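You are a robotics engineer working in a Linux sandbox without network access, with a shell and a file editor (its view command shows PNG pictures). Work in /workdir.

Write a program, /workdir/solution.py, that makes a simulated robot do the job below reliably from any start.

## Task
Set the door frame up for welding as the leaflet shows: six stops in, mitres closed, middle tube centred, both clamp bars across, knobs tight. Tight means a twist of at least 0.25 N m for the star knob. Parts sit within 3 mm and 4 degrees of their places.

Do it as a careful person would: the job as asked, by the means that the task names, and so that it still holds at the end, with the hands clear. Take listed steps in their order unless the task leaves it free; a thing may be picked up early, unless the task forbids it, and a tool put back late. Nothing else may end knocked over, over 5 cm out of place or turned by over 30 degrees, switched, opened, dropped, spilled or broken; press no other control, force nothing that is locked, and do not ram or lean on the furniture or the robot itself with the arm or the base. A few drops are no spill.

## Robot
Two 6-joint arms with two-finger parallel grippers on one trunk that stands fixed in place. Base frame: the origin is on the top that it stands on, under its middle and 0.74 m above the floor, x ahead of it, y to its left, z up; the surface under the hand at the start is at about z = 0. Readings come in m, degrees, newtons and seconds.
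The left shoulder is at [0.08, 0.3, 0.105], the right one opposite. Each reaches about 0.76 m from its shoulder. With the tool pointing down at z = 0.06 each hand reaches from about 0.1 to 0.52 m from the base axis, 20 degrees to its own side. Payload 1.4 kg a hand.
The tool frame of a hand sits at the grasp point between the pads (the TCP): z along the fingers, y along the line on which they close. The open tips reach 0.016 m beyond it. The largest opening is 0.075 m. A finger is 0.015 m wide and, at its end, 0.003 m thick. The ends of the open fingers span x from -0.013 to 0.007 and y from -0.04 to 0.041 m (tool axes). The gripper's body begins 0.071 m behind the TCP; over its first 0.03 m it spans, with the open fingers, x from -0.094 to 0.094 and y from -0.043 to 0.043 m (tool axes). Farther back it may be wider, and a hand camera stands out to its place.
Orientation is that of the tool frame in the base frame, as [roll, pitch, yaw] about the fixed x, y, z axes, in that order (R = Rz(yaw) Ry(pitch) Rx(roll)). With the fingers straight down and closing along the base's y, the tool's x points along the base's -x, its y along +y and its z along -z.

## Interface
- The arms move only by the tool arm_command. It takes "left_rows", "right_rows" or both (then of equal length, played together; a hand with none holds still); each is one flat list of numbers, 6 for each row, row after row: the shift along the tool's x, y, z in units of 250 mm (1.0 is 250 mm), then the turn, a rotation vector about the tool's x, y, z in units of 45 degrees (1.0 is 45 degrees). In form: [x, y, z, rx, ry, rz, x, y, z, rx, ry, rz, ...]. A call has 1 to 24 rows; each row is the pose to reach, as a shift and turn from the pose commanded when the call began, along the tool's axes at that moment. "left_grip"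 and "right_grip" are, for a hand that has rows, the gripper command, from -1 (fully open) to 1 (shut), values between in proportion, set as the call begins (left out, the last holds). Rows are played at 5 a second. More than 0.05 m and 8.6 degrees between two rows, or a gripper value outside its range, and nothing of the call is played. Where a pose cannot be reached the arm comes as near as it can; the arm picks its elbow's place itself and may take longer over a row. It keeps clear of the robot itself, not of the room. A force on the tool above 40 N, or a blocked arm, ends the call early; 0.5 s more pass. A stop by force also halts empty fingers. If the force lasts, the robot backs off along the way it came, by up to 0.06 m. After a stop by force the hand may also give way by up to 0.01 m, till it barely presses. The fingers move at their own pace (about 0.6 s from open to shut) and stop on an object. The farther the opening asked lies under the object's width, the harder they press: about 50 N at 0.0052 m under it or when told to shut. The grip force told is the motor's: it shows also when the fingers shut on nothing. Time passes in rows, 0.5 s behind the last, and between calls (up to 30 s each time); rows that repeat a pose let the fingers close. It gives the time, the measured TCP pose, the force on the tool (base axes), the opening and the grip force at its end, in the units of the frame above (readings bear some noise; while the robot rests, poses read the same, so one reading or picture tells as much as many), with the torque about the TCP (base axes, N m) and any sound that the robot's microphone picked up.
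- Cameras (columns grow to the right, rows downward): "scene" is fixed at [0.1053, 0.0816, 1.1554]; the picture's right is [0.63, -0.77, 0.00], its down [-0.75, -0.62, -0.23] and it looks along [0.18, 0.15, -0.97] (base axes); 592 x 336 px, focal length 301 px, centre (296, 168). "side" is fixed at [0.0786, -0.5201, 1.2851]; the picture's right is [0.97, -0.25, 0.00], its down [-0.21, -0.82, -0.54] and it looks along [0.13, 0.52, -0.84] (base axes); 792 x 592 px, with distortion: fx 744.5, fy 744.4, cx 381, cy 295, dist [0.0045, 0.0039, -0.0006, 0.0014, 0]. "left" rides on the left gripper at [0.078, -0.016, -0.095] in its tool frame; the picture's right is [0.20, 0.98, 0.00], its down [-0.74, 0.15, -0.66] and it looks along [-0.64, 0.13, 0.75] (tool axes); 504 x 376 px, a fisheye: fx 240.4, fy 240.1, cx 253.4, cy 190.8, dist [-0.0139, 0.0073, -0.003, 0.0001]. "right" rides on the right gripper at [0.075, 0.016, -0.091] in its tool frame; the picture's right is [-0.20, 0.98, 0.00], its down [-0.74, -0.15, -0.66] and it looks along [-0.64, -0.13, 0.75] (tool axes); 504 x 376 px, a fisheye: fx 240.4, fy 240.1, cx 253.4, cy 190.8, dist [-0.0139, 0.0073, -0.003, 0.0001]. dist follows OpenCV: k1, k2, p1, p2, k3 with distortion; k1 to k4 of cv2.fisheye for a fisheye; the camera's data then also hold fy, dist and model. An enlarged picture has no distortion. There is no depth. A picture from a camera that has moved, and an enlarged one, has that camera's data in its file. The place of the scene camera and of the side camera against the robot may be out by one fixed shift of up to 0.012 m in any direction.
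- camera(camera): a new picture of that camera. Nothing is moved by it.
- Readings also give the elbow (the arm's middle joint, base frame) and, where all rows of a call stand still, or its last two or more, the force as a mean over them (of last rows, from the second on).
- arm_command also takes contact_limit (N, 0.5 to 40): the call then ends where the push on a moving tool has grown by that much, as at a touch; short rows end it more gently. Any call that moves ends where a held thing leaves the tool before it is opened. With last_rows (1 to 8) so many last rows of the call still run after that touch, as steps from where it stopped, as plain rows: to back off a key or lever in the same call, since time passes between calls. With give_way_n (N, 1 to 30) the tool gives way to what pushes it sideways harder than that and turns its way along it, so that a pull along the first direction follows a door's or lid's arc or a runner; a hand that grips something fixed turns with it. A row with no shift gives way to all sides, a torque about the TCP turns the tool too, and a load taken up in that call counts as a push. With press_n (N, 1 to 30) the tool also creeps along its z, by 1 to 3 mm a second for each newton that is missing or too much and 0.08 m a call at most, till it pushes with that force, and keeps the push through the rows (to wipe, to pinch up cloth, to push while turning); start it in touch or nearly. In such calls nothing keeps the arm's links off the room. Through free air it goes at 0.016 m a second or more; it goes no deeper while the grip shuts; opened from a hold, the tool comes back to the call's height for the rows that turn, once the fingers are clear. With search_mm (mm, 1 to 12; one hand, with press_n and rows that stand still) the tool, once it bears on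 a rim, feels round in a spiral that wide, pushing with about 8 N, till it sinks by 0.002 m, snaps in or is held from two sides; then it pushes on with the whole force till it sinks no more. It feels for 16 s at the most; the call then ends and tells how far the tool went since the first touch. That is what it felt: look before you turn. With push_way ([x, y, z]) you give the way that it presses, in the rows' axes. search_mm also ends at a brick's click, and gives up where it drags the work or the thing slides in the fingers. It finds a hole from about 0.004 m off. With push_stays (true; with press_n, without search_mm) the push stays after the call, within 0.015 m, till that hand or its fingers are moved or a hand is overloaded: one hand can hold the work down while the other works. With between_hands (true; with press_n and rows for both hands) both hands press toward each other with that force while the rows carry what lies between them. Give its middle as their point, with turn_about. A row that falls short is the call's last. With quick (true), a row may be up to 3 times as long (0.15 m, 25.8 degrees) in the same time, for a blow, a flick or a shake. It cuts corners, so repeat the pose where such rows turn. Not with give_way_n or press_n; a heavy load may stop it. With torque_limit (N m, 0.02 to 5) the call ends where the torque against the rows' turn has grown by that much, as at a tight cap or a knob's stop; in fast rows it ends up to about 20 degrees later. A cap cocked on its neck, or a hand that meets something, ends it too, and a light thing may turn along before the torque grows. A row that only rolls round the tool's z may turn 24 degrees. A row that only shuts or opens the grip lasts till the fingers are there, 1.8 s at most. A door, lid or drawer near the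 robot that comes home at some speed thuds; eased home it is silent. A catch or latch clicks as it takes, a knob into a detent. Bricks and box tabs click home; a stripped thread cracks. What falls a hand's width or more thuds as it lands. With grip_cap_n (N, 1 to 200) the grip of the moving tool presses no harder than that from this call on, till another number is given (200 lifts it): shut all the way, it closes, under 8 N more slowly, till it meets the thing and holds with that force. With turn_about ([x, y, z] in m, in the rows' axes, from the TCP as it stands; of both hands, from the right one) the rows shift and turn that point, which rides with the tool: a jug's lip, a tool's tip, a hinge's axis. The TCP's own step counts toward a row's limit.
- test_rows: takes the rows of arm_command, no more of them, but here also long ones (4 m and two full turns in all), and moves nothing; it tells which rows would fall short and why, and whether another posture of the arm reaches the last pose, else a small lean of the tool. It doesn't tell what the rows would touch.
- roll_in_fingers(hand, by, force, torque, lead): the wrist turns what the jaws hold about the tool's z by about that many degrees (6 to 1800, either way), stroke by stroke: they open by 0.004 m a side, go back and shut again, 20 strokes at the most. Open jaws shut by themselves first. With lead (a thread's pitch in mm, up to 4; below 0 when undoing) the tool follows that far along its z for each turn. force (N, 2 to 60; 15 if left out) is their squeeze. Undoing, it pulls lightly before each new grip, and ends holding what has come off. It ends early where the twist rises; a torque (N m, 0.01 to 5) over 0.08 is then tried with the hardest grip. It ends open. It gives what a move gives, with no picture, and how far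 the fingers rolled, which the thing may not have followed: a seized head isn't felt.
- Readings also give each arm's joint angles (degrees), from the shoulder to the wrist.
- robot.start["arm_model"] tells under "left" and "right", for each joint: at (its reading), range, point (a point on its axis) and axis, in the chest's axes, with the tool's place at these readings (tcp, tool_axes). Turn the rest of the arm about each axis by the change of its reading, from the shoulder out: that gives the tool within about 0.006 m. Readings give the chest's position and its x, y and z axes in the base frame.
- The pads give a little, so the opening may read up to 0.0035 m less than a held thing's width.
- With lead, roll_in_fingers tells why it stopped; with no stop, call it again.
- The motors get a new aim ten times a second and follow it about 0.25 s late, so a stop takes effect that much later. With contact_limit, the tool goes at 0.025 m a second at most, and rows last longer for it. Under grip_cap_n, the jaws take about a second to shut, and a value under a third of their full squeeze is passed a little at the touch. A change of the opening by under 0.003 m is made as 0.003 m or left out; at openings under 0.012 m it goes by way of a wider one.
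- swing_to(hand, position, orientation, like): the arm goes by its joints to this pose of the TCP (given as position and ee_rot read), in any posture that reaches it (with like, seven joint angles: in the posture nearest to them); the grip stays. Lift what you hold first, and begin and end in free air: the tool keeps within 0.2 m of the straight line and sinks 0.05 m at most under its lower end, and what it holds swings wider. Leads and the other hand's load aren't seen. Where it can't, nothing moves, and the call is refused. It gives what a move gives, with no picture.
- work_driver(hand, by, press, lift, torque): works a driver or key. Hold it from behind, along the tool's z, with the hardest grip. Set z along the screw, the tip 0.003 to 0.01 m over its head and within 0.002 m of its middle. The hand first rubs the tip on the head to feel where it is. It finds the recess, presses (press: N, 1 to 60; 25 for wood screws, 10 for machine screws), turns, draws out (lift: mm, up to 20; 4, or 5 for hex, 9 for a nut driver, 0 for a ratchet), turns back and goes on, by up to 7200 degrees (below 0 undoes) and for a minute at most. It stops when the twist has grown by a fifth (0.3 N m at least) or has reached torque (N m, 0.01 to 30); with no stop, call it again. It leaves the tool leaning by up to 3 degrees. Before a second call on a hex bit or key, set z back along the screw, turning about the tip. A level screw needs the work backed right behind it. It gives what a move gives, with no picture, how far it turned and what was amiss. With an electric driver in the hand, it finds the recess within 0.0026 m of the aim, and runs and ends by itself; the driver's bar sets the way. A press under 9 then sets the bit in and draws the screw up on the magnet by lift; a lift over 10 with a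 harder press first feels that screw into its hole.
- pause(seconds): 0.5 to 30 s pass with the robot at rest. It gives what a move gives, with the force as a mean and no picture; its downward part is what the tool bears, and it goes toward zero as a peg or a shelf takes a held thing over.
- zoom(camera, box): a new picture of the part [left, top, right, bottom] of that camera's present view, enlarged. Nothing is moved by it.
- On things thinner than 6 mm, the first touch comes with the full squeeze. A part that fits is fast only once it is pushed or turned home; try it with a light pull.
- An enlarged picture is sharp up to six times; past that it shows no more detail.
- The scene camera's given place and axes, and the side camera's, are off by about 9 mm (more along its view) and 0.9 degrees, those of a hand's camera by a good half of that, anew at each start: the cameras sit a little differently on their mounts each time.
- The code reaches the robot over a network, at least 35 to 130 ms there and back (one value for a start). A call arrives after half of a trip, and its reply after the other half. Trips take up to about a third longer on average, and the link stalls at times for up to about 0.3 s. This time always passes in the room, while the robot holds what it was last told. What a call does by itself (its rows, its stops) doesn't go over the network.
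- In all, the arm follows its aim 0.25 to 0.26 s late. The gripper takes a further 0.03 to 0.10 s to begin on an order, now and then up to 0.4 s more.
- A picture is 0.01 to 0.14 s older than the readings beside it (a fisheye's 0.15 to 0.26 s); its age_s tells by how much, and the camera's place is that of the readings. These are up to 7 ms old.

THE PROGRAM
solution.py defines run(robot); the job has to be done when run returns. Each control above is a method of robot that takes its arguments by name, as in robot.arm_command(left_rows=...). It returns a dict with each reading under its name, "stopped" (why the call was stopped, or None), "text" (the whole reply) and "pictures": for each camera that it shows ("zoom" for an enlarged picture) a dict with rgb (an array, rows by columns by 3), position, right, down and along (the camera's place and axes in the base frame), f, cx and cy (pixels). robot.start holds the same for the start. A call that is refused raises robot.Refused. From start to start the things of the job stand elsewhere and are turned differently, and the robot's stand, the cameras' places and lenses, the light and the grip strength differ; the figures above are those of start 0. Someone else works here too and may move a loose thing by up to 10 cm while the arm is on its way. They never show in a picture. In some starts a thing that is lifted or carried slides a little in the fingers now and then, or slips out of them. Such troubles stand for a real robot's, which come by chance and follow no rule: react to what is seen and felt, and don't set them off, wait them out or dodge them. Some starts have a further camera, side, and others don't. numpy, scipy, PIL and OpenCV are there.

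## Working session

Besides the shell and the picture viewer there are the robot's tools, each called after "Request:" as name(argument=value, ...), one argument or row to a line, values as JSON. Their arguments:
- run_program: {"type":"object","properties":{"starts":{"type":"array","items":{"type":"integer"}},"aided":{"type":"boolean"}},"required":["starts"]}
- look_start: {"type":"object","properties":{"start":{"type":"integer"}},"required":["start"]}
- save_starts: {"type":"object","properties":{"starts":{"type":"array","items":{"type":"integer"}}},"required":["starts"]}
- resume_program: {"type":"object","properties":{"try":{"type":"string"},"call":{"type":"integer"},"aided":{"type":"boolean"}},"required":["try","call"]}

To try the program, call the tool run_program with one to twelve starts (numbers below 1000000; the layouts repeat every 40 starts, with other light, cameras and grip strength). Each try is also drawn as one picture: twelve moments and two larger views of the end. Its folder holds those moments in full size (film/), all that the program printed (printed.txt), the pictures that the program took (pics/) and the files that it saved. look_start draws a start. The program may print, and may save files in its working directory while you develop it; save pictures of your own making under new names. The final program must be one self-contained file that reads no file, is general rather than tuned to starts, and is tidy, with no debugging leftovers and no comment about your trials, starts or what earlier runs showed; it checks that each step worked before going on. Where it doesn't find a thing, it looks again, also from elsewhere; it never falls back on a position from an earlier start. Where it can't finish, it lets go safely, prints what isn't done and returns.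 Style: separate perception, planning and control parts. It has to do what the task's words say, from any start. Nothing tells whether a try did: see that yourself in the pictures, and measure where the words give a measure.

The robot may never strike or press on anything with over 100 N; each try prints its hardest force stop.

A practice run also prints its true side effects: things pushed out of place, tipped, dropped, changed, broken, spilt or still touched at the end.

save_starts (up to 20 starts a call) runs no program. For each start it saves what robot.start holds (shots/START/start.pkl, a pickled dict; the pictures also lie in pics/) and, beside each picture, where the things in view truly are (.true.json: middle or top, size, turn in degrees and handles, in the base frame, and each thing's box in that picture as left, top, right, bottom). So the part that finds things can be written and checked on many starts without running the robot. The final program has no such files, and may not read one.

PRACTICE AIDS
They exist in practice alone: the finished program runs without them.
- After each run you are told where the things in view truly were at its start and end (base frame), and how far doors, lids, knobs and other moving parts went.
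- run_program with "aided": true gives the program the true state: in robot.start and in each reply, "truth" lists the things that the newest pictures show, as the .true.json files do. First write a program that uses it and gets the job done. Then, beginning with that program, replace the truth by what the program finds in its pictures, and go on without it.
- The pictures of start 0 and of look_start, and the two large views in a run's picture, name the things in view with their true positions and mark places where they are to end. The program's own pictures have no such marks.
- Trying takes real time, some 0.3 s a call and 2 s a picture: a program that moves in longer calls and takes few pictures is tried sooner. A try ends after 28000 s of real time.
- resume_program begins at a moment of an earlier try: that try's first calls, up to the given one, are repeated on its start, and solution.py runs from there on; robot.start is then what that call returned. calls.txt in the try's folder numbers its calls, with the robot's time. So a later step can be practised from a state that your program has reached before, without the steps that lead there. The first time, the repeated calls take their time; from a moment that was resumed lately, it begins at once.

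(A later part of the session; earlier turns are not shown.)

```bash
cd /workdir && cat src/60_job.py
```

```text
# ======================================================================================
# The job
# ======================================================================================

class DeadEnd(Trouble):
    """A thing is not found, or cannot be taken; only one more try is worth while."""


class Job:
    """Sets the frame up step by step; after each move, good or bad, it looks again and goes on from what it sees."""

    def __init__(self, robot):
        self.robot, self.world, self.camera, self.ready = robot, None, None, False
        self.arms = {hand: Arm(robot, hand) for hand in HANDS}
        self.models = {hand: arm.model for hand, arm in self.arms.items()}

    # ---- getting about

    def surroundings(self, arm):
        return Surroundings(self.world, self.models, arm.hand, arm.load)

    def travel(self, arm, q):
        """Takes one arm through the air to a posture, with the other one parked."""
        for other in self.arms.values():
            if other is not arm and q is not PARKED:
                self.park(other)
        points = hand_shape(arm.hand, round(arm.width / MM)).skin[::4]
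        if arm.load:
            points = np.r_[points, apply(arm.held, arm.load.shape.skin[::2])]
        arm.model.fix = np.eye(4)
        arm.follow(plan_path(self.surroundings(arm), arm.q, q, points))

    def hover_over(self, arm, tool):
        arm.model.fix = np.eye(4)
        q = arm.model.solve(raised(tool, HOVER))
        if not np.isfinite(q).all():
            raise Trouble('a place is out of reach')
        self.travel(arm, q)

    def park(self, arm):
        if not arm.parked:
            self.travel(arm, PARKED)
            arm.anchor()

    # ---- looking

    def get_ready(self):
        """Folds the arms away, finds the plate and what stands round it, and calibrates both arms on the plate."""
        for arm in self.arms.values():
            if not arm.parked:
                arm.anchor()
                arm.follow([TUCKED, np.r_[PARKED[0], TUCKED[1:]], PARKED])
        view = self.find_plate()
        view.camera = pose(self.camera_error()) @ view.camera
        self.world, self.camera.eye.camera = find_furniture(view), view.camera
        for arm in self.arms.values():
            self.calibrate(arm)
        self.ready = True

    def find_plate(self):
        """Returns the view of a fixed camera that shows the plate."""
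        for name in ('scene', 'scene', 'side'):
            if name in self.robot.start['pictures']:
                self.camera = FixedCamera(self.robot, name)
                view = self.camera.overview()
                self.world = find_furniture(view)
                if self.world:
                    return view
        raise DeadEnd('the plate was not found')

    def camera_error(self):
        """How far the plate lies from where the fixed camera puts it, by a hand that sees nearly all its holes."""
        plate = self.world.plate
        arm = min(self.arms.values(), key=lambda arm: norm(arm_foot(arm.hand) - plate.position))
        for q in sorted(calibration_postures(self.surroundings(arm), plate, 0.07, 0), key=lambda q: abs(q[5])):
            self.travel(arm, q)
            view = arm.look(apply(plate.pose, HOLES), 0.08)
            eye = view.eye
            if match_holes(view, plate.pose, 0.11) >= len(HOLES) - 2:
                return (eye - view.eye) * [1, 1, 0]
        return np.zeros(3)

    def calibrate(self, arm):
        """Fits the arm's model to its camera's views of the plate from many postures."""
        world, sightings = self.world, []
        for attempt in range(3):
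            for q in calibration_postures(self.surroundings(arm), world.plate, 0.035, attempt):
                self.travel(arm, q)
                view = arm.look(apply(world.plate.pose, HOLES), 0.015)
                if match_holes(view, world.plate.pose, 0.055) and align_on_plate([view], world, 3 * MM, 1)[1] > 0.4:
                    sightings.append((arm.q, view.camera))
            if len(sightings) >= 7 and calibrate(arm.model, sightings, arm.first_posture) < 1:
                return
        raise Trouble(f'the {arm.hand} hand does not see the plate well enough')

    def survey(self):
        for arm in self.arms.values():
            self.park(arm)
        update_parts(self.camera.overview(), self.world, trunks(self.models), self.camera.close_ups)

    def search(self, kind):
        """Looks over the table with the hands' cameras for a part that the fixed camera does not show."""
        world = self.world
        for arm, posture in itertools.product(self.arms.values(), SEARCH_POSTURES):
            try:
                self.travel(arm, posture)
            except NoWay:
                continue
            flat = TableMap(arm.look(), world.table, 48)
            others = [arm.fingers, world.plate, *trunks(self.models, arm.hand)]
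            found = find_parts(flat, world, kind, 1, others, lambda points: [arm.look(points, 0.02)], 0.52)
            if found:
                world.parts.append(found[0])
                return
        world.sought.add(kind)
        raise DeadEnd(f'a {kind.name} was not found')

    def sight_plate(self, arm, near):
        """Corrects the arm's model by what its camera sees of the plate round a pose."""
        if arm.load:
            arm.load.pose = arm.load_pose
        for radius, shift, swing, searches in ((0.085, 2.5 * MM, 0.5, 1), (0.13, 5 * MM, 1.2, 3)):
            view = arm.look(near[:3, 3] + at_height(ring(radius, 8), 0))
            fix, share = align_on_plate([view], self.world, shift, swing, [arm.fingers], searches)
            if share > 0.35:
                arm.model.fix = fix @ arm.model.fix
                return
        raise Trouble('the plate does not show')

    def sight_part(self, arm, part):
        """Finds a part under the hand again. One that lies on the table corrects the arm's model."""
        if self.world.is_over_plate(part):
            self.sight_plate(arm, part.pose)
        view, others = arm.look(part.corners, 0.02), [arm.fingers, *self.world.bodies(part)]
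        spread = [4 * MM, 4 * MM, 5 * MM, 6, 6, 4] if part.perched else [4 * MM, 4 * MM, 3 * MM, 0, 0, 3]
        found, share = fit_any_way(part, [view], spread, others, searches=3)
        if share < 0.5 and not part.perched:
            anew = fit_anew(part, view, others)
            found, share = anew if anew[1] > max(share + 0.05, 0.43) else (found, share)
        if share < 0.4:
            self.world.dismiss(part)
            raise Trouble(f'a {part.kind.name} is not where it was seen')
        if part.kind.colour == 'steel':     # rounded edges can make a tube look farther off than it is
            sight = found[:3, 3] - view.eye
            found = pose(sight / sight[2] * max(part.bottom - Body(part.shape, found).bottom - 5 * MM, 0)) @ found
        seen = Part(part.kind, found)
        shift = pose(np.r_[(part.core - seen.core)[:2], part.bottom - seen.bottom] * (not part.perched))
        change = as_step(inverse(part.pose) @ shift @ found)
        arm.model.fix, part.pose = shift @ arm.model.fix, shift @ found
        if norm(change[:3]) > 6 * MM or norm(change[3:]) > 0.2:
            raise Trouble(f'a {part.kind.name} lies otherwise than it seemed')

    def sight_load(self, arm):
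        """Finds how the held part sits in the fingers, where it may have slid."""
        part = arm.load
        part.pose = arm.load_pose
        view = arm.look(part.corners, 0.012)
        near, far = (fit_any_way(part, [view], [slide, 0.8 * MM, slide, 0.5, swing, 0.5], [arm.fingers],
                                 arm.tool[:3, :3], searches=3) for slide, swing in ((2.5 * MM, 2), (6 * MM, 8)))
        found, share = far if far[1] > near[1] + 0.05 else near
        if share < 0.35 or found[:3, 1] @ part.pose[:3, 1] < 0.5:
            raise Trouble(f'the {part.kind.name} does not show in the fingers as it should')
        part.pose, arm.held = found, inverse(arm.tool) @ found

    # ---- picking up and putting down

    def come_down(self, arm, tool, slack):
        for height in (0.022, 0):
            arm.move_to(raised(tool, height))
            arm.settle(raised(tool, height), shift=slack, height=1.5 * MM + height, lean=1.2, spin=1, rounds=8)

    def pick_up(self, arm, hold):
        """Looks at a part from the hover, comes down round it and grips it."""
        part = hold.site.part
        twin = inverse(part.pose) @ hold.at
        arm.set_opening(hold.opening, rows=1)
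        self.hover_over(arm, hold.tool)
        self.sight_part(arm, part)
        part.pose = part.pose @ twin
        self.come_down(arm, part.pose @ hold.grasp, (hold.opening - hold.width) / 8)
        arm.grip(part, hold)

    def put_down(self, arm, hold):
        """Sets the load down on the table from the hover. A finger that is under it is drawn out."""
        part, finger_under = arm.load, abs(hold.tool[2, 1]) > 0.7
        with contextlib.suppress(Trouble):
            self.sight_load(arm)
        arm.carry_to(raised(hold.at, 0.01))
        arm.settle_load(raised(hold.at, 0.01), shift=3 * MM, height=2 * MM, lean=1.2, spin=2, rounds=3)
        arm.carry_to(raised(hold.at, -4 * MM - BRINK_ROOM * finger_under), 3 * MM, free=False)
        arm.release(hold.opening, hold.at)
        if part.on_edge:
            self.world.parts.remove(part)       # it tips, and has to be found anew
        if finger_under:
            arm.move_to(arm.tool @ pose(-0.03 * Z), 6 * MM, free=False)

    def carry(self, start, goal):
        """Takes a part to the table or into a seat; if that fails, back to where it came from."""
        arm = self.arms[start.hand]
        self.pick_up(arm, start)
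        try:
            arm.rise()
            self.hover_over(arm, goal.tool)
            if goal.site.seat:
                self.lower_into(arm, goal)
            else:
                self.put_down(arm, goal)
        except Trouble:
            self.world.failures.append((goal.hand, goal.tool))
            if arm.holding:
                retreat = plan_retreat(self.world, self.models, start)
                self.hover_over(arm, retreat.tool)
                self.put_down(arm, retreat)
            raise

    def rake(self, rake):
        """Pulls a part along the table with the shut fingers."""
        arm, shift = self.arms[rake.hand], (rake.end - rake.start)[:3, 3]
        arm.set_opening(0)
        self.hover_over(arm, rake.start)
        if unhidden(rake.part, [arm.look()], [arm.fingers]) > 0.6:
            self.sight_part(arm, rake.part)
        self.come_down(arm, rake.start, 2 * MM)
        arm.move_to(rake.end, 6 * MM, free=False)
        arm.move_to(pose(4 * MM * (Z - unit(shift))) @ rake.end, free=False)
        self.world.parts.remove(rake.part)

    # ---- seating

    def guide(self, arm, at, slack):
        """Settles the load at a pose over the plate by sight."""
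        spin = np.degrees(0.4 * arm.load.kind.leeway / arm.load.shape.reach)
        arm.settle_load(at, shift=slack, height=1.2 * MM, spin=spin, sight=lambda: self.sight_plate(arm, at))

    def sink(self, arm, seat):
        """Lowers the load into a seat stage by stage. Tells whether it got down, or landed on something."""
        kind = arm.load.kind
        for index, stage in enumerate(kind.stages):
            at = seat @ pose(stage)
            arm.carry_to(at, 4 * MM, free=index == 0)
            if index and arm.load_pose[2, 3] - max(at[2, 3], seat[2, 3]) > {STOP: 8, KNOB: 6}.get(kind, 3.2) * MM:
                return False
            if index == 0 or kind.slack < 4 * MM:
                self.guide(arm, at, kind.slack if index else 0.5 * MM)
        return True

    def lower_into(self, arm, hold):
        """Brings the load from the hover into its seat, trying a little to the sides if it lands on something."""
        kind, seat = arm.load.kind, between_neighbours(self.world, arm.load, hold.at)
        for x, y in ((0, 0), (0, 0), (1.2, 0), (-1.2, 0), (0, 1.2), (0, -1.2), (2.4, 0), (-2.4, 0)):
            self.sight_load(arm)
            if (abs(as_step(arm.held @ hold.grasp)) > [0.015, 1, 0.007, 1, 0.2, 1]).any():
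                raise Trouble(f'a {kind.name} has slid too far in the fingers')
            self.sight_plate(arm, hold.at)
            if self.sink(arm, seat @ pose([x * MM, y * MM, 0])):
                return
            arm.carry_to(raised(hold.at, HOVER))
        self.world.note_jam(kind)
        raise Trouble(f'a {kind.name} does not go into its place')

    def grip_in_seat(self, start, goal):
        """Grips a part that lies about in its seat; the shutting fingers set it right sideways."""
        arm, part = self.arms[start.hand], start.site.part
        arm.set_opening(start.opening, rows=1)
        self.hover_over(arm, start.tool)
        self.sight_plate(arm, goal.at)
        self.come_down(arm, start.tool, (start.opening - start.width) / 8)
        part.pose = goal.at @ pose((inverse(goal.at) @ start.at)[0, 3] * X)
        arm.settle(part.pose @ start.grasp, shift=0.8 * MM, height=1.5 * MM, spin=0.3,
                   sight=lambda: self.sight_plate(arm, goal.at))
        arm.grip(part, start)

    def press_home(self, arm, hold):
        """Pushes a part that has been let go with one of the open fingers, so that it lines up on its stops."""
        tool, way = arm.tool, (hold.opening - hold.width) / 2 + hold.site.kind.press
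        arm.move_to(pose(way * hold.at[:3, 1]) @ tool, 3 * MM, free=False)
        arm.move_to(tool)

    def stroke(self, arm, axis, tool):
        """Turns the knob on by one stroke from a tool pose. Tells whether it is tight."""
        while True:
            try:
                arm.circle(axis, tool, KNOB_STROKE, free=False, torque_limit=0.55)
                stopped = False
            except Stopped:
                stopped = True
            if stopped or arm.twist > 0.3:
                arm.circle(axis, tool, arm.angle_about(axis, tool) + KNOB_PROBE, free=False)
                if arm.twist > 0.5:
                    return True
            if not stopped or arm.angle_about(axis, tool) > KNOB_STROKE - KNOB_PROBE:
                return False

    def screw_on(self, arm, hold):
        """Winds the held knob down its stud, stroke by stroke, until it is tight. Returns the last stroke's angle."""
        knob, tool = arm.load, raised(hold.at @ inverse(arm.held), 5 * MM * (not arm.load.seat))
        knob.seat = hold.site.seat
        for _ in range(28):
            if self.stroke(arm, hold.at, tool):
                self.world.tight.add(knob.seat)
                return arm.angle_about(hold.at, tool)
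            arm.release(KNOB_OPENING, hold.at)
            tool = hold.tool
            arm.circle(hold.at, tool, 0, step=7)
            arm.settle(tool, shift=1.5 * MM, height=1.5 * MM, lean=1, spin=3, rounds=4)
            arm.grip(knob, hold)
        knob.seat = None
        raise Trouble('a knob does not get tight')

    def move(self, start, goal):
        """Takes a part from one place to the next, or sets it right where it is."""
        arm, part, seat = self.arms[start.hand], start.site.part, goal.site.seat
        step = as_step(inverse(start.tool) @ goal.tool)
        self.world.in_the_way.discard(part)
        if seat and part.kind is KNOB and part.seat:
            goal.site.part = part
            self.grip_in_seat(goal, goal)
        elif seat and (part.seat or part.kind is KNOB) and norm(step[:3]) < 7 * MM and norm(step[3:]) < 0.12:
            self.grip_in_seat(start, goal)
            self.guide(arm, goal.at @ pose(part.kind.stages[-1]), part.kind.slack)
        else:
            part.seat = None
            self.carry(start, goal)
        if seat:
            turned = self.screw_on(arm, goal) if part.kind is KNOB else 0
            arm.release(goal.opening, goal.at @ turn(Z, -turned))
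            part.seat = seat
            self.world.settings[part.kind, seat] += 1
            if part.kind.press:
                self.press_home(arm, goal)

    # ---- the whole

    def let_go(self):
        """Sets down what a hand still holds, opens it and lifts it clear."""
        for arm in self.arms.values():
            if arm.parked:
                continue
            with contextlib.suppress(Trouble):
                if arm.holding:
                    for _ in range(int(Body(arm.load.shape, arm.load_pose).bottom / 0.006) + 1):
                        aim = raised(arm.tool, -0.009)
                        arm.move_to(aim, free=False)
                        if arm.tool[2, 3] - aim[2, 3] > 0.006:
                            break
            with contextlib.suppress(Trouble):
                if arm.holding:
                    arm.release(arm.width + 0.014, arm.load_pose)
                elif arm.load:
                    self.world.parts.remove(arm.load)
                arm.load = None
                arm.rise()

    def step(self):
        """Looks, and does the next thing. Tells whether there was one."""
        if not self.ready:
            self.get_ready()
        self.survey()
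        world, action = self.world, plan_next(self.world, self.models)
        if isinstance(action, Kind):
            self.search(action)
        elif action:
            hand, tool = (action.hand, action.start) if isinstance(action, Rake) else (action[0].hand, action[0].tool)
            world.failures.append((hand, tool))
            if isinstance(action, Rake):
                self.rake(action)
            else:
                self.move(*action)
            world.failures.pop()
            self.arms[hand].rise()
        elif world.due:
            for part in world.loose(world.due):
                world.dismiss(part, doubts=2)
            raise DeadEnd(f'no hand can bring a {world.due.name} to its place')
        return bool(action)

    def work(self):
        """Goes on step by step until nothing is left to do, or the same thing has gone wrong too often."""
        troubles = collections.Counter()
        for _ in range(120):
            try:
                if not self.step():
                    break
            except Exception as trouble:    # whatever has gone wrong, the hands must let go safely
                print(f'Looking again: {trouble}.')
                self.let_go()
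                troubles[str(trouble)] += 1
                if troubles[str(trouble)] >= (2 if isinstance(trouble, DeadEnd) else 8):
                    break
        for arm in self.arms.values() if self.world else ():
            with contextlib.suppress(Trouble):
                self.park(arm)


def what_is_left(world):
    """What is not done, in words."""
    left = []
    for kind, _ in STEPS:
        left += [f'no {kind.name} at {name}' for name in world.open_seats(kind)]
        for part in world.of_kind(kind):
            if part.seat and kind is KNOB and part.seat not in world.tight:
                left.append(f'the knob on {part.seat} is not tight')
            elif part.seat and kind is not KNOB and (part.askew or world.misfit(part) > 3 * MM):
                left.append(f'the {kind.name} at {part.seat} is out of place')
    return left


def run(robot):
    job = Job(robot)
    job.work()
    left = what_is_left(job.world) if job.ready else ['the whole job']
    print('Not done: ' + '; '.join(left) + '.' if left else 'The door frame is set up.')
```

```bash
cd /workdir && cat src/31_fit.py src/25_world.py src/10_things.py
```

```text
# ---- fitting shapes to edges

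def visible_marks(body, view, others):
    """Places and directions of the body's edge marks that a view should show."""
    marks = body.shape.edges_seen_from(apply(inverse(body.pose), view.eye[None])[0])
    points, ways = apply(body.pose, marks[:, 0]), marks[:, 1] @ body.pose[:3, :3].T
    keep = view.shows(view.pixels(points), 4)
    for other in [body, *others]:
        if keep.any() and other.may_hide(view.eye, body):
            keep[keep] = ~other.hides(view.eye, points[keep])
    return points[keep], ways[keep]


def unhidden(body, views, others):
    """The share of a body's edges in the views that other bodies leave free."""
    free, whole = (sum(len(visible_marks(body, view, some)[0]) for view in views) for some in (others, ()))
    return free / max(whole, 1)


def edges_across(view, points, ways, reach):
    """Looks for edges on lines across marks. Returns the lines' directions, and offsets and strengths along them."""
    pixels = view.pixels(points)
    along = unit(view.pixels(points + 0.1 * MM * ways) - pixels)
    across = along[:, ::-1] * [1, -1]
    offsets = np.arange(-reach - 1.0, reach + 2)
    lines = pixels[:, None] + offsets[:, None] * across[:, None]
    left, middle, right = (sample(view.tones, lines + side * along[:, None]) for side in (-1.5, 0, 1.5))
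    slope = norm(np.gradient(left + middle + right, axis=1)) / 3
    before, here, after = slope[:, :-2], slope[:, 1:-1], slope[:, 2:]
    clean = np.maximum(here - norm(right - left)[:, 1:-1] / 3, 0)
    strength = clean ** 2 / (clean ** 2 + 0.025 ** 2) * (here > before) * (here >= after) * view.shows(lines[:, 1:-1])
    exact = offsets[1:-1] + np.clip(0.5 * (before - after) / np.minimum(before + after - 2 * here, -1e-9), -0.5, 0.5)
    return across, exact, strength


def fit_body(body, views, spread, others=(), axes=np.eye(3), searches=1):
    """Moves a body until its edges lie on those in the views.

    spread holds how far it may be out (m and degrees) along and about the given axes. Without
    searches it only snaps to edges near by. Returns the pose and the share of marks that found an edge.
    """
    spread = np.r_[spread[:3], np.radians(spread[3:])]
    frame = pose(body.position, axes)
    start = inverse(frame) @ body.pose

    def placed(x):
        return frame @ small_move(x * spread) @ start

    def measure(x, wide=False):
        """Edges on lines across the marks, and how the marks shift along these lines with the unknowns."""
        moved = Body(body.shape, placed(x))
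        seen = [(view, *visible_marks(moved, view, others)) for view in views]
        seen = [entry for entry in seen if len(entry[1])]
        if sum(len(points) for _, points, _ in seen) < 12:
            raise Trouble('too little shows')
        nudged = np.array([placed(x + step) for step in 0.01 * np.eye(6)]) @ inverse(moved.pose)
        shifts = np.concatenate([view.pixels(apply(nudged, points)) - view.pixels(points)
                                 for view, points, _ in seen], 1) / 0.01
        swing = np.median(np.sqrt((shifts ** 2).sum((0, 2)) / 2))
        reach = int(np.clip(3.5 * swing, 8, 120)) if wide else 8
        across, offsets, strength = map(np.concatenate, zip(*(edges_across(*entry, reach) for entry in seen)))
        J = (shifts * across).sum(-1).T
        return J, worth_of_marks(J), offsets, strength, swing

    def refined(x):
        for blurs in ((3, 2, 1.5), (1.5, 1.2, 1, 1)):
            x, share = snap(x, blurs, *measure(x)[:4])
        return x, share

    try:
        guesses = [np.zeros(6)]
        if searches:
            guesses = best_guesses(searches, *measure(guesses[0], wide=True))
        x, share = max(map(refined, guesses), key=lambda fit: fit[1] - 0.004 * fit[0] @ fit[0])
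    except Trouble:
        return body.pose, 0.0
    return placed(x), share


def worth_of_marks(J):
    """Weights that let the few marks at a long thing's ends count against the many along its sides."""
    worth = np.ones(len(J))
    for _ in range(2):
        leverage = (J @ np.linalg.inv(J.T @ (J * worth[:, None]) + 30 * np.eye(6)) * J).sum(1)
        worth = np.clip(leverage / (leverage.mean() + 1e-12), 0.25, 4)
    return worth / worth.mean()


def best_guesses(searches, J, worth, offsets, strength, swing):
    """Random searches, narrowing in, for unlike moves that lay many marks on edges."""
    rng, reach = np.random.default_rng(0), offsets.shape[1] // 2
    few = np.searchsorted(np.cumsum(worth), (np.arange(250) + 0.5) * worth.sum() / 250)
    J, strength, found = J[few], strength[few], []
    scatters = (1.3, 0.45, 0.15, 0.05)
    nearness = []
    for scatter in scatters:
        blur = max(0.22 * scatter * swing, 1.2)
        steps = np.arange(-int(2 * blur), int(2 * blur) + 1)
        nearness.append(grey_dilation(strength, structure=-(steps[None] / (2 * blur)) ** 2))
    for _ in range(searches):
        guesses = np.zeros((1, 6))
        for count, scatter, near in zip((4000, 1500, 1000, 600), scatters, nearness):
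            parents = guesses[rng.integers(len(guesses), size=count)]
            guesses = np.r_[guesses, parents + scatter * rng.normal(size=(count, 6))]
            places = np.clip((guesses @ J.T).round().astype(int) + reach, 0, 2 * reach)
            score = near[np.arange(len(J)), places].mean(1) - 0.004 * (guesses ** 2).sum(1)
            for earlier in found:
                score -= 0.3 * (abs((guesses - earlier) @ J.T).mean(1) < 2)
            guesses = guesses[np.argsort(-score)[:count // 60]]
        found.append(guesses[0])
    return found


def snap(x, blurs, J, worth, offsets, strength):
    """Pulls the marks to edges near by, by least squares. Returns the unknowns and the share of marks on an edge."""
    step = np.zeros(6)
    for blur in np.repeat(blurs, 3):
        pull = strength * np.exp(-0.5 * ((offsets - (J @ step)[:, None]) / blur) ** 2)
        total = pull.sum(1)
        weight = worth * total / (total + 0.3) / (blur ** 2 * 4)
        aim = (pull * offsets).sum(1) / (total + 1e-9)
        step = np.linalg.solve(J.T @ (J * weight[:, None]) + np.eye(6), J.T @ (weight * aim) - x)
    return x + step, (worth * (strength * (abs(offsets - (J @ step)[:, None]) < 1.5)).max(1)).mean()


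# ======================================================================================
# Model of the workplace
# ======================================================================================

class Part(Body):
    """A loose part; seat names its place on the plate once it is there."""

    def __init__(self, kind, at):
        super().__init__(kind.shape, at)
        self.kind, self.seat = kind, None
        self.askew = False      # whether it lies so far out of its seat that its edges do not show there

    @property
    def core(self):
        return apply(self.pose, self.kind.core[None])[0]

    @property
    def perched(self):
        """Whether it lies on something else than the table."""
        corners = self.corners
        low = corners[corners[:, 2] < 3 * MM] - self.position
        return not len(low) or (low @ unit(low.mean(0) * [1, 1, 0])).min() > 0.02

    @property
    def overturned(self):
        """Whether it lies on a wrong one of its long faces or, if it is round, stands on its head."""
        return self.kind.rolls and abs(self.pose[2, 1]) > 0.7 if self.kind.long else self.pose[2, 2] < -0.7

    @property
    def on_edge(self):
        """Whether it stands in none of the ways in which it can rest."""
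        return all(abs(rest[2, 2] - self.pose[2, 2]) > 0.1 for rest, _ in self.kind.rests)


def misfit(kind, at, seat):
    """How far the worse end of a part lies from its place in a seat, in the best of its twin poses."""
    ends = np.outer([-1, 1], X) * (kind.patch[0] - kind.patch[1]) / 2 + 5 * MM * Z
    return norm(apply(at @ kind.twins, ends) - apply(seat, ends)).max(1).min()


class World:
    """What has been found on the table so far."""

    def __init__(self, plate):
        self.plate = Body(PLATE, plate)
        self.rack, self.leaflet, self.wall = None, None, None
        self.table = plate[:2, 3] + oblong(-0.25, 0.25, -0.45, 0.45)    # an outline
        self.parts = []
        self.settings = collections.Counter()   # how often each kind was set down in each of its seats
        self.tight = set()                      # the seats whose knobs are tight
        self.in_the_way = set()                 # seated parts that may have kept another from going in
        self.failures = []                      # hands, each with a tool pose that came to nothing
        self.empty_places = []                  # where parts were seen that a hand did not find or could not take
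        self.sought = set()                     # the kinds of which the hands' cameras found no more

    @property
    def studs(self):
        return [Body(STUD, self.plate.pose @ pose(at)) for at in STUDS]

    def bodies(self, without=None):
        known = [self.plate, *self.studs, self.rack, self.leaflet, self.wall, POLE, *self.parts]
        return [body for body in known if body is not None and body is not without]

    def of_kind(self, kind):
        return [part for part in self.parts if part.kind is kind]

    def loose(self, kind=None):
        return [part for part in self.parts if not part.seat and kind in (None, part.kind)]

    def open_seats(self, kind):
        taken = [part.seat for part in self.of_kind(kind)]
        return {name: at for name, at in dict(STEPS)[kind].items() if name not in taken}

    @property
    def due(self):
        """The kind whose turn it is; None once all seats are taken."""
        return next(filter(self.open_seats, KINDS), None)

    def seat_pose(self, kind, name):
        return self.plate.pose @ dict(STEPS)[kind][name]

    def dismiss(self, part, doubts=1):
        """Forgets a part. A place that has been doubted twice is left to the hands' cameras."""
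        self.parts.remove(part)
        self.empty_places += [part.position] * doubts

    def is_dismissed(self, part):
        return sum(norm(part.position - place) < 0.01 for place in self.empty_places) >= 2

    def note_jam(self, kind):
        """A tube that does not go in may be kept out by one that stands off its stops."""
        if kind.colour == 'steel':
            self.in_the_way = {part for part in self.of_kind(LONG_TUBE) if part.seat and self.misfit(part) > 0.7 * MM}

    def misfit(self, part):
        return misfit(part.kind, part.pose, self.seat_pose(part.kind, part.seat))

    def is_over_plate(self, part):
        return self.plate.top_over(part.corners).max() > 0.8 * PLATE_TOP

    def is_covered(self, part):
        """Whether a seated part lies on it."""
        higher = [other for other in self.parts if other.seat and other.bottom > part.position[2]]
        return any(part.top_over(other.corners).any() for other in higher)

    def ground_under(self, points):
        """The height of what a part could lie on at the places of some points."""
        middle, drilled = points.mean(0), [(self.plate, HOLES), (self.rack, RACK_HOLES)]
        ground = np.zeros(len(points))
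        for body, holes in drilled + [(part, None) for part in self.parts]:
            if body is not None and norm(body.position - middle) < body.shape.reach + norm(points - middle).max():
                solid = holes is None or nearest(points, apply(body.pose, holes))[1] > 8 * MM
                ground = np.maximum(ground, body.top_over(points) * solid)
        return ground

    def laid_down(self, shape, at):
        """How a shape comes to rest when it is lowered from a level pose; what it barely touches does not hold it."""
        levers = shape.skin @ at[:3, :3].T
        ground = np.min([self.ground_under(at[:3, 3] + levers + shift) for shift in at_height(ring(2.5 * MM, 4), 0)], 0)
        needed = ground - levers[:, 2]
        height, slope = needed.max(), np.zeros(2)
        if np.ptp(ground) > 3 * MM:
            lifts = np.c_[np.ones(len(levers)), levers[:, :2]]
            lowest = linprog([1, 0, 0], -lifts, -needed, bounds=[(0, 1), (-0.7, 0.7), (-0.7, 0.7)]).x
            if lowest[0] < height - 2 * MM:
                height, slope = lowest[0], lowest[1:]
        tilt = turn(unit(np.cross([*slope, 0], Z)), np.degrees(np.arctan(norm(slope))))
        return pose([*at[:2, 3], height], tilt[:3, :3] @ at[:3, :3])

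    def room_on_table(self, point):
        return cv2.pointPolygonTest(self.table.astype(np.float32), (float(point[0]), float(point[1])), True)


def clearance(points, bodies, limit=0.02):
    """How far points lie from the nearest body, up to a limit."""
    flat = points.reshape(-1, 3)
    low, high, out = flat.min(0) - limit, flat.max(0) + limit, np.full(len(flat), limit)
    for body in bodies:
        corners = body.corners
        if (corners.max(0) > low).all() and (corners.min(0) < high).all():
            out = np.minimum(out, body.distance(flat, limit))
    return out.reshape(points.shape[:-1])


# ======================================================================================
# Models of the things
# ======================================================================================

def block(x_from, x_to, y_from, y_to, z_from, z_to):
    outline = oblong(x_from, x_to, y_from, y_to)
    return loft((outline, z_from), (outline, z_to))


def lathe(*profile, at=(0, 0), count=32):
    """A round loft from radii, each with its height."""
    return loft(*((ring(radius, count) + at, z) for radius, z in profile))


def bore(*profile, at=(0, 0)):
    return lathe(*profile, at=at, count=16)[:, ::-1]


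def tube(length, mitre, rounding=2, wall=1):
    """A square tube with rounded corners along x; its long side faces +y."""
    def ends(section):
        half = length / 2 - mitre * (10 - section[:, 0]) / 20
        return np.array([np.c_[-half, section], np.c_[half, section]]) * MM

    square, arcs = oblong(-1, 1, -1, 1), np.roll(ring(rounding, 8), 4, 0)
    outside = [(10 - rounding) * corner + arcs[(2 * i + j) % 8] for i, corner in enumerate(square) for j in range(3)]
    return Shape(ends(np.array(outside)), holes=[ends((10 - wall) * square[::-1])])


def star_knob():
    star = ring(1, 48) * (17.8 + 2.2 * np.cos(np.arange(48) * np.pi / 4))[:, None]
    return Shape(lathe((9, -14.5), (9, 1.5)), loft((star, 1.5), (star, 13.2), (0.93 * star, 14.5)))


# The plate's frame lies in the middle of its top: x from row 1 to row 4, y from column F to A.
PLATE_TOP = 0.024
HOLE_NAMES = [column + row for column in 'ABCDEF' for row in '1234']
HOLES = at_height(lattice(2.5 - np.arange(6), np.arange(4) - 1.5)[:, ::-1] * 0.05, 0)
STUDS, STUD_TOP = np.array([[0, 0.05, 0], [0, -0.05, 0]]), 0.0445
PLATE = Shape(block(-105, 105, -155, 155, -17, 0), block(-100, 100, -169, 169, -24, -17),
              holes=[bore((8.1, -17), (8.1, -1), (9.1, 0), at=hole[:2] / MM) for hole in HOLES])
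STUD = Shape(lathe((3.8, 0), (3.8, 43.5), (3, STUD_TOP / MM), count=16))
RACK_TOP = 0.023
RACK_HOLES = at_height(lattice([-0.024, 0.024], [-0.045, 0, 0.045]), 0)
RACK = Shape(block(-42, 42, -64, 64, -19, 0), block(-42, 42, -76, 76, -23, -19),
             holes=[bore((8.5, -15), (8.5, 0), at=hole[:2] / MM) for hole in RACK_HOLES])
# The leaflet's frame lies in the middle of its board's lower edge, x pointing under the board.
LEAFLET = Shape(loft((oblong(0, 140, -210, 210), 0), (oblong(132, 140, -210, 210), 265)),
                loft((oblong(100, 193, -150, 150), 0), (oblong(100, 140, -150, 150), 230)))
WALL = Shape(block(0, 20, -1000, 1000, 0, 125))

STOP_SHAPE = Shape(lathe((6.5, -20.5), (8, -19), (8, -5.5)), lathe((12, -5.5), (12, 18), (9.5, 20.5)))
BAR_SHAPE = Shape(block(-60, 60, -12, 12, -6, 6), holes=[bore((5.75, -6), (4.75, -5), (4.75, 5), (5.75, 6))])
TOOL_DOWN = turn(Y, 180)


def spins(count):
    return turn(Z, np.arange(count) * 360 / count)


def resting(shape, tilt):
    """The pose of a shape that rests on the level 0 with a given tilt."""
    return raised(tilt, -Body(shape, tilt).bottom)


class Kind:
    """What is known of one kind of loose part, given in millimetres. Its frame lies in its middle, z up as it is used.

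    patch   length and width of its coloured patch seen from above
    rests   the ways it can lie, each with the turns to try when it is looked for; the usual way first
    twins   how many turns about its z leave its look the same
    sides   the turns about its z at which the jaws can take it, each with its width there
    leans   the angles by which the tool may lean about the line on which the jaws close
    alongs  where along its x it may be gripped
    height  where on its z it has its core, the middle of its coloured body, by which it is gripped
    backs   how far the pads may stay short of that point
    stages  its way into its seat: shifts along its y, each with a height
    slack   how closely it has to keep to that way below the first stage
    leeway  how far its ends may lie from their places
    press   how far past it, along its y, a finger aims in order to push it against its stops once it is let go
    stroke  by how many degrees the tool has to be able to turn it in its seat
    """
    PAD = 8 * MM                            # from the TCP on to the middle of the pads' ends
    EYE = np.array([0.078, 0, -0.095])      # about where a hand's camera sits; its view ends just beyond it in x

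    def __init__(self, name, shape, colour, *, patch, rests, twins, sides, leans, backs, stages, slack, leeway,
                 alongs=(0,), height=0, press=0, stroke=0):
        self.name, self.shape, self.colour, self.patch = name, shape, colour, np.array(patch) * MM
        self.rests = [(resting(shape, tilt), np.array(turns)) for tilt, turns in rests]
        self.long = patch[0] > patch[1]
        self.rolls = self.long and len(rests) > 1       # it can lie on a wrong one of its long faces
        self.twins, self.core, self.press, self.stroke = spins(twins), height * MM * Z, press * MM, stroke
        self.stages, self.slack, self.leeway = np.insert(stages, 0, 0, 1) * MM, slack * MM, leeway * MM
        self.grasps, self.widths, self.costs = self._grasps(sides, leans, alongs, height, backs)

    def _grasps(self, sides, leans, alongs, height, backs):
        """Poses of the tool in its frame, with the jaws' width and the cost of each."""
        ways = [(0, yaw, width, back) for yaw, width in sides for back in backs]
        if self.rolls:
            thickness = np.ptp(self.shape.corners[:, 2]) / MM
            ways += [(roll, yaw, thickness, 8) for yaw, _ in sides for roll in (-90, 90)]
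        way, lean, along = lattice(range(len(ways)), leans, alongs).T
        roll, yaw, width, back = np.array(ways, float)[way.astype(int)].T
        grasps = (pose((np.outer(along, X) + height * Z) * MM) @ turn(X, roll) @ turn(Z, yaw) @ TOOL_DOWN
                  @ turn(Y, lean) @ pose(-np.outer(self.PAD + back * MM, Z)))
        seen = apply(inverse(grasps), self.shape.corners) - self.EYE
        out_of_view = np.clip(heading(seen[..., ::-2]).max(1) - 5, 0, 15)
        costs = (along / 35) ** 2 + (out_of_view / 12) ** 2 + 0.1 * (back - min(backs) + abs(width - sides[0][1]))
        return grasps, width * MM, costs


KNOB_STROKE, KNOB_PROBE = 120, 6    # degrees of one stroke, and of the further turn that feels whether it is tight
KNOB_OPENING = 0.054                # the jaws turn back round the star at this opening
UPRIGHT, ALL_ROUND = np.eye(4), range(0, 360, 30)
BOTH_WAYS, LEANS = ((0, 20), (180, 20)), (-30, -20, -10, 0, 10, 20, 30, 38, 45)
MITRED_RESTS = ((UPRIGHT, (0, 180)), (turn(X, -90), (0,)), (turn(X, 90), (0,)))
STOP = Kind(
    'stop', STOP_SHAPE, 'brass', patch=(24, 24), twins=24,
    rests=((UPRIGHT, (0,)), (turn(Y, 90), ALL_ROUND), (turn(Y, 180), (0,))),
    sides=((0, 24),), leans=range(-180, 180, 5), height=6.5, backs=(0, 3),
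    stages=((0, 17), (0, -4)), slack=4, leeway=2)
LONG_TUBE = Kind(
    'long tube', tube(224, 20), 'steel', patch=(204, 20), twins=1, rests=MITRED_RESTS,
    sides=BOTH_WAYS, leans=LEANS, alongs=(-50, -38, -25, 0, 25, 38, 50), backs=(1, 5),
    stages=((-2, 29), (-1.5, 9), (-0.5, 1.5)), slack=0.5, leeway=1.2, press=11)
SHORT_TUBE = Kind(
    'short tube', tube(124, 20), 'steel', patch=(104, 20), twins=1, rests=MITRED_RESTS,
    sides=BOTH_WAYS, leans=LEANS, alongs=range(-36, 37, 12), backs=(1, 5),
    stages=((0.9, 29), (1.2, 22), (1.2, 15), (1.2, 8), (0, 1.5)), slack=0.6, leeway=1.5)
MIDDLE_TUBE = Kind(
    'middle tube', tube(84, 0), 'steel', patch=(84, 20), twins=2, rests=((UPRIGHT, (0,)),),
    sides=((0, 20),), leans=LEANS, alongs=range(-30, 31, 10), backs=(1, 5),
    stages=((0, 23), (0, 15), (0, 1.5)), slack=0.9, leeway=1.7)
BAR = Kind(
    'clamp bar', BAR_SHAPE, 'red', patch=(120, 24), twins=2, rests=((UPRIGHT, (0,)), (turn(X, 90), (0,))),
    sides=((0, 24),), leans=LEANS, alongs=range(-45, 46, 15), backs=(4.5, 7.5),
    stages=((0, 27), (0, 15), (0, 1)), slack=3, leeway=2.2)
KNOB = Kind(
    'star knob', star_knob(), 'dark', patch=(34, 34), twins=6,
    rests=((UPRIGHT, (0, 20, 40)), *((turn(Y, tilt) @ turn(Z, 30), ALL_ROUND) for tilt in (61, 90)),
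           (turn(Y, 180), (0, 20, 40))),
    sides=((0, 36), (30, 40)), leans=range(-180, 180, 10), height=8, backs=(0, 3, 7.5),
    stages=((0, 15), (0, 4)), slack=4, leeway=3, stroke=KNOB_STROKE + KNOB_PROBE)


def seat(x, y, z, yaw=0):
    return pose(np.array([x, y, z]) * MM) @ turn(Z, yaw)


# The leaflet's steps in their order: each kind with its seats in the plate's frame.
STEPS = (
    (STOP, {name: pose(HOLES[HOLE_NAMES.index(name)] + 5.5 * MM * Z) for name in ('B1', 'E1', 'F2', 'A3', 'B4', 'E4')}),
    (LONG_TUBE, {'row 4': seat(52.9, 0, 10, -90), 'row 1': seat(-52.9, 0, 10, 90)}),
    (SHORT_TUBE, {'column A': seat(0, 101.7, 10), 'column F': seat(0, -101.7, 10, 180)}),
    (MIDDLE_TUBE, {'the middle': seat(0, 0, 10)}),
    (BAR, {'the left stud': seat(0, 50, 26), 'the right stud': seat(0, -50, 26)}),
    (KNOB, {'the left stud': seat(0, 50, 46.5), 'the right stud': seat(0, -50, 46.5)}),
)
KINDS = [kind for kind, _ in STEPS]
```

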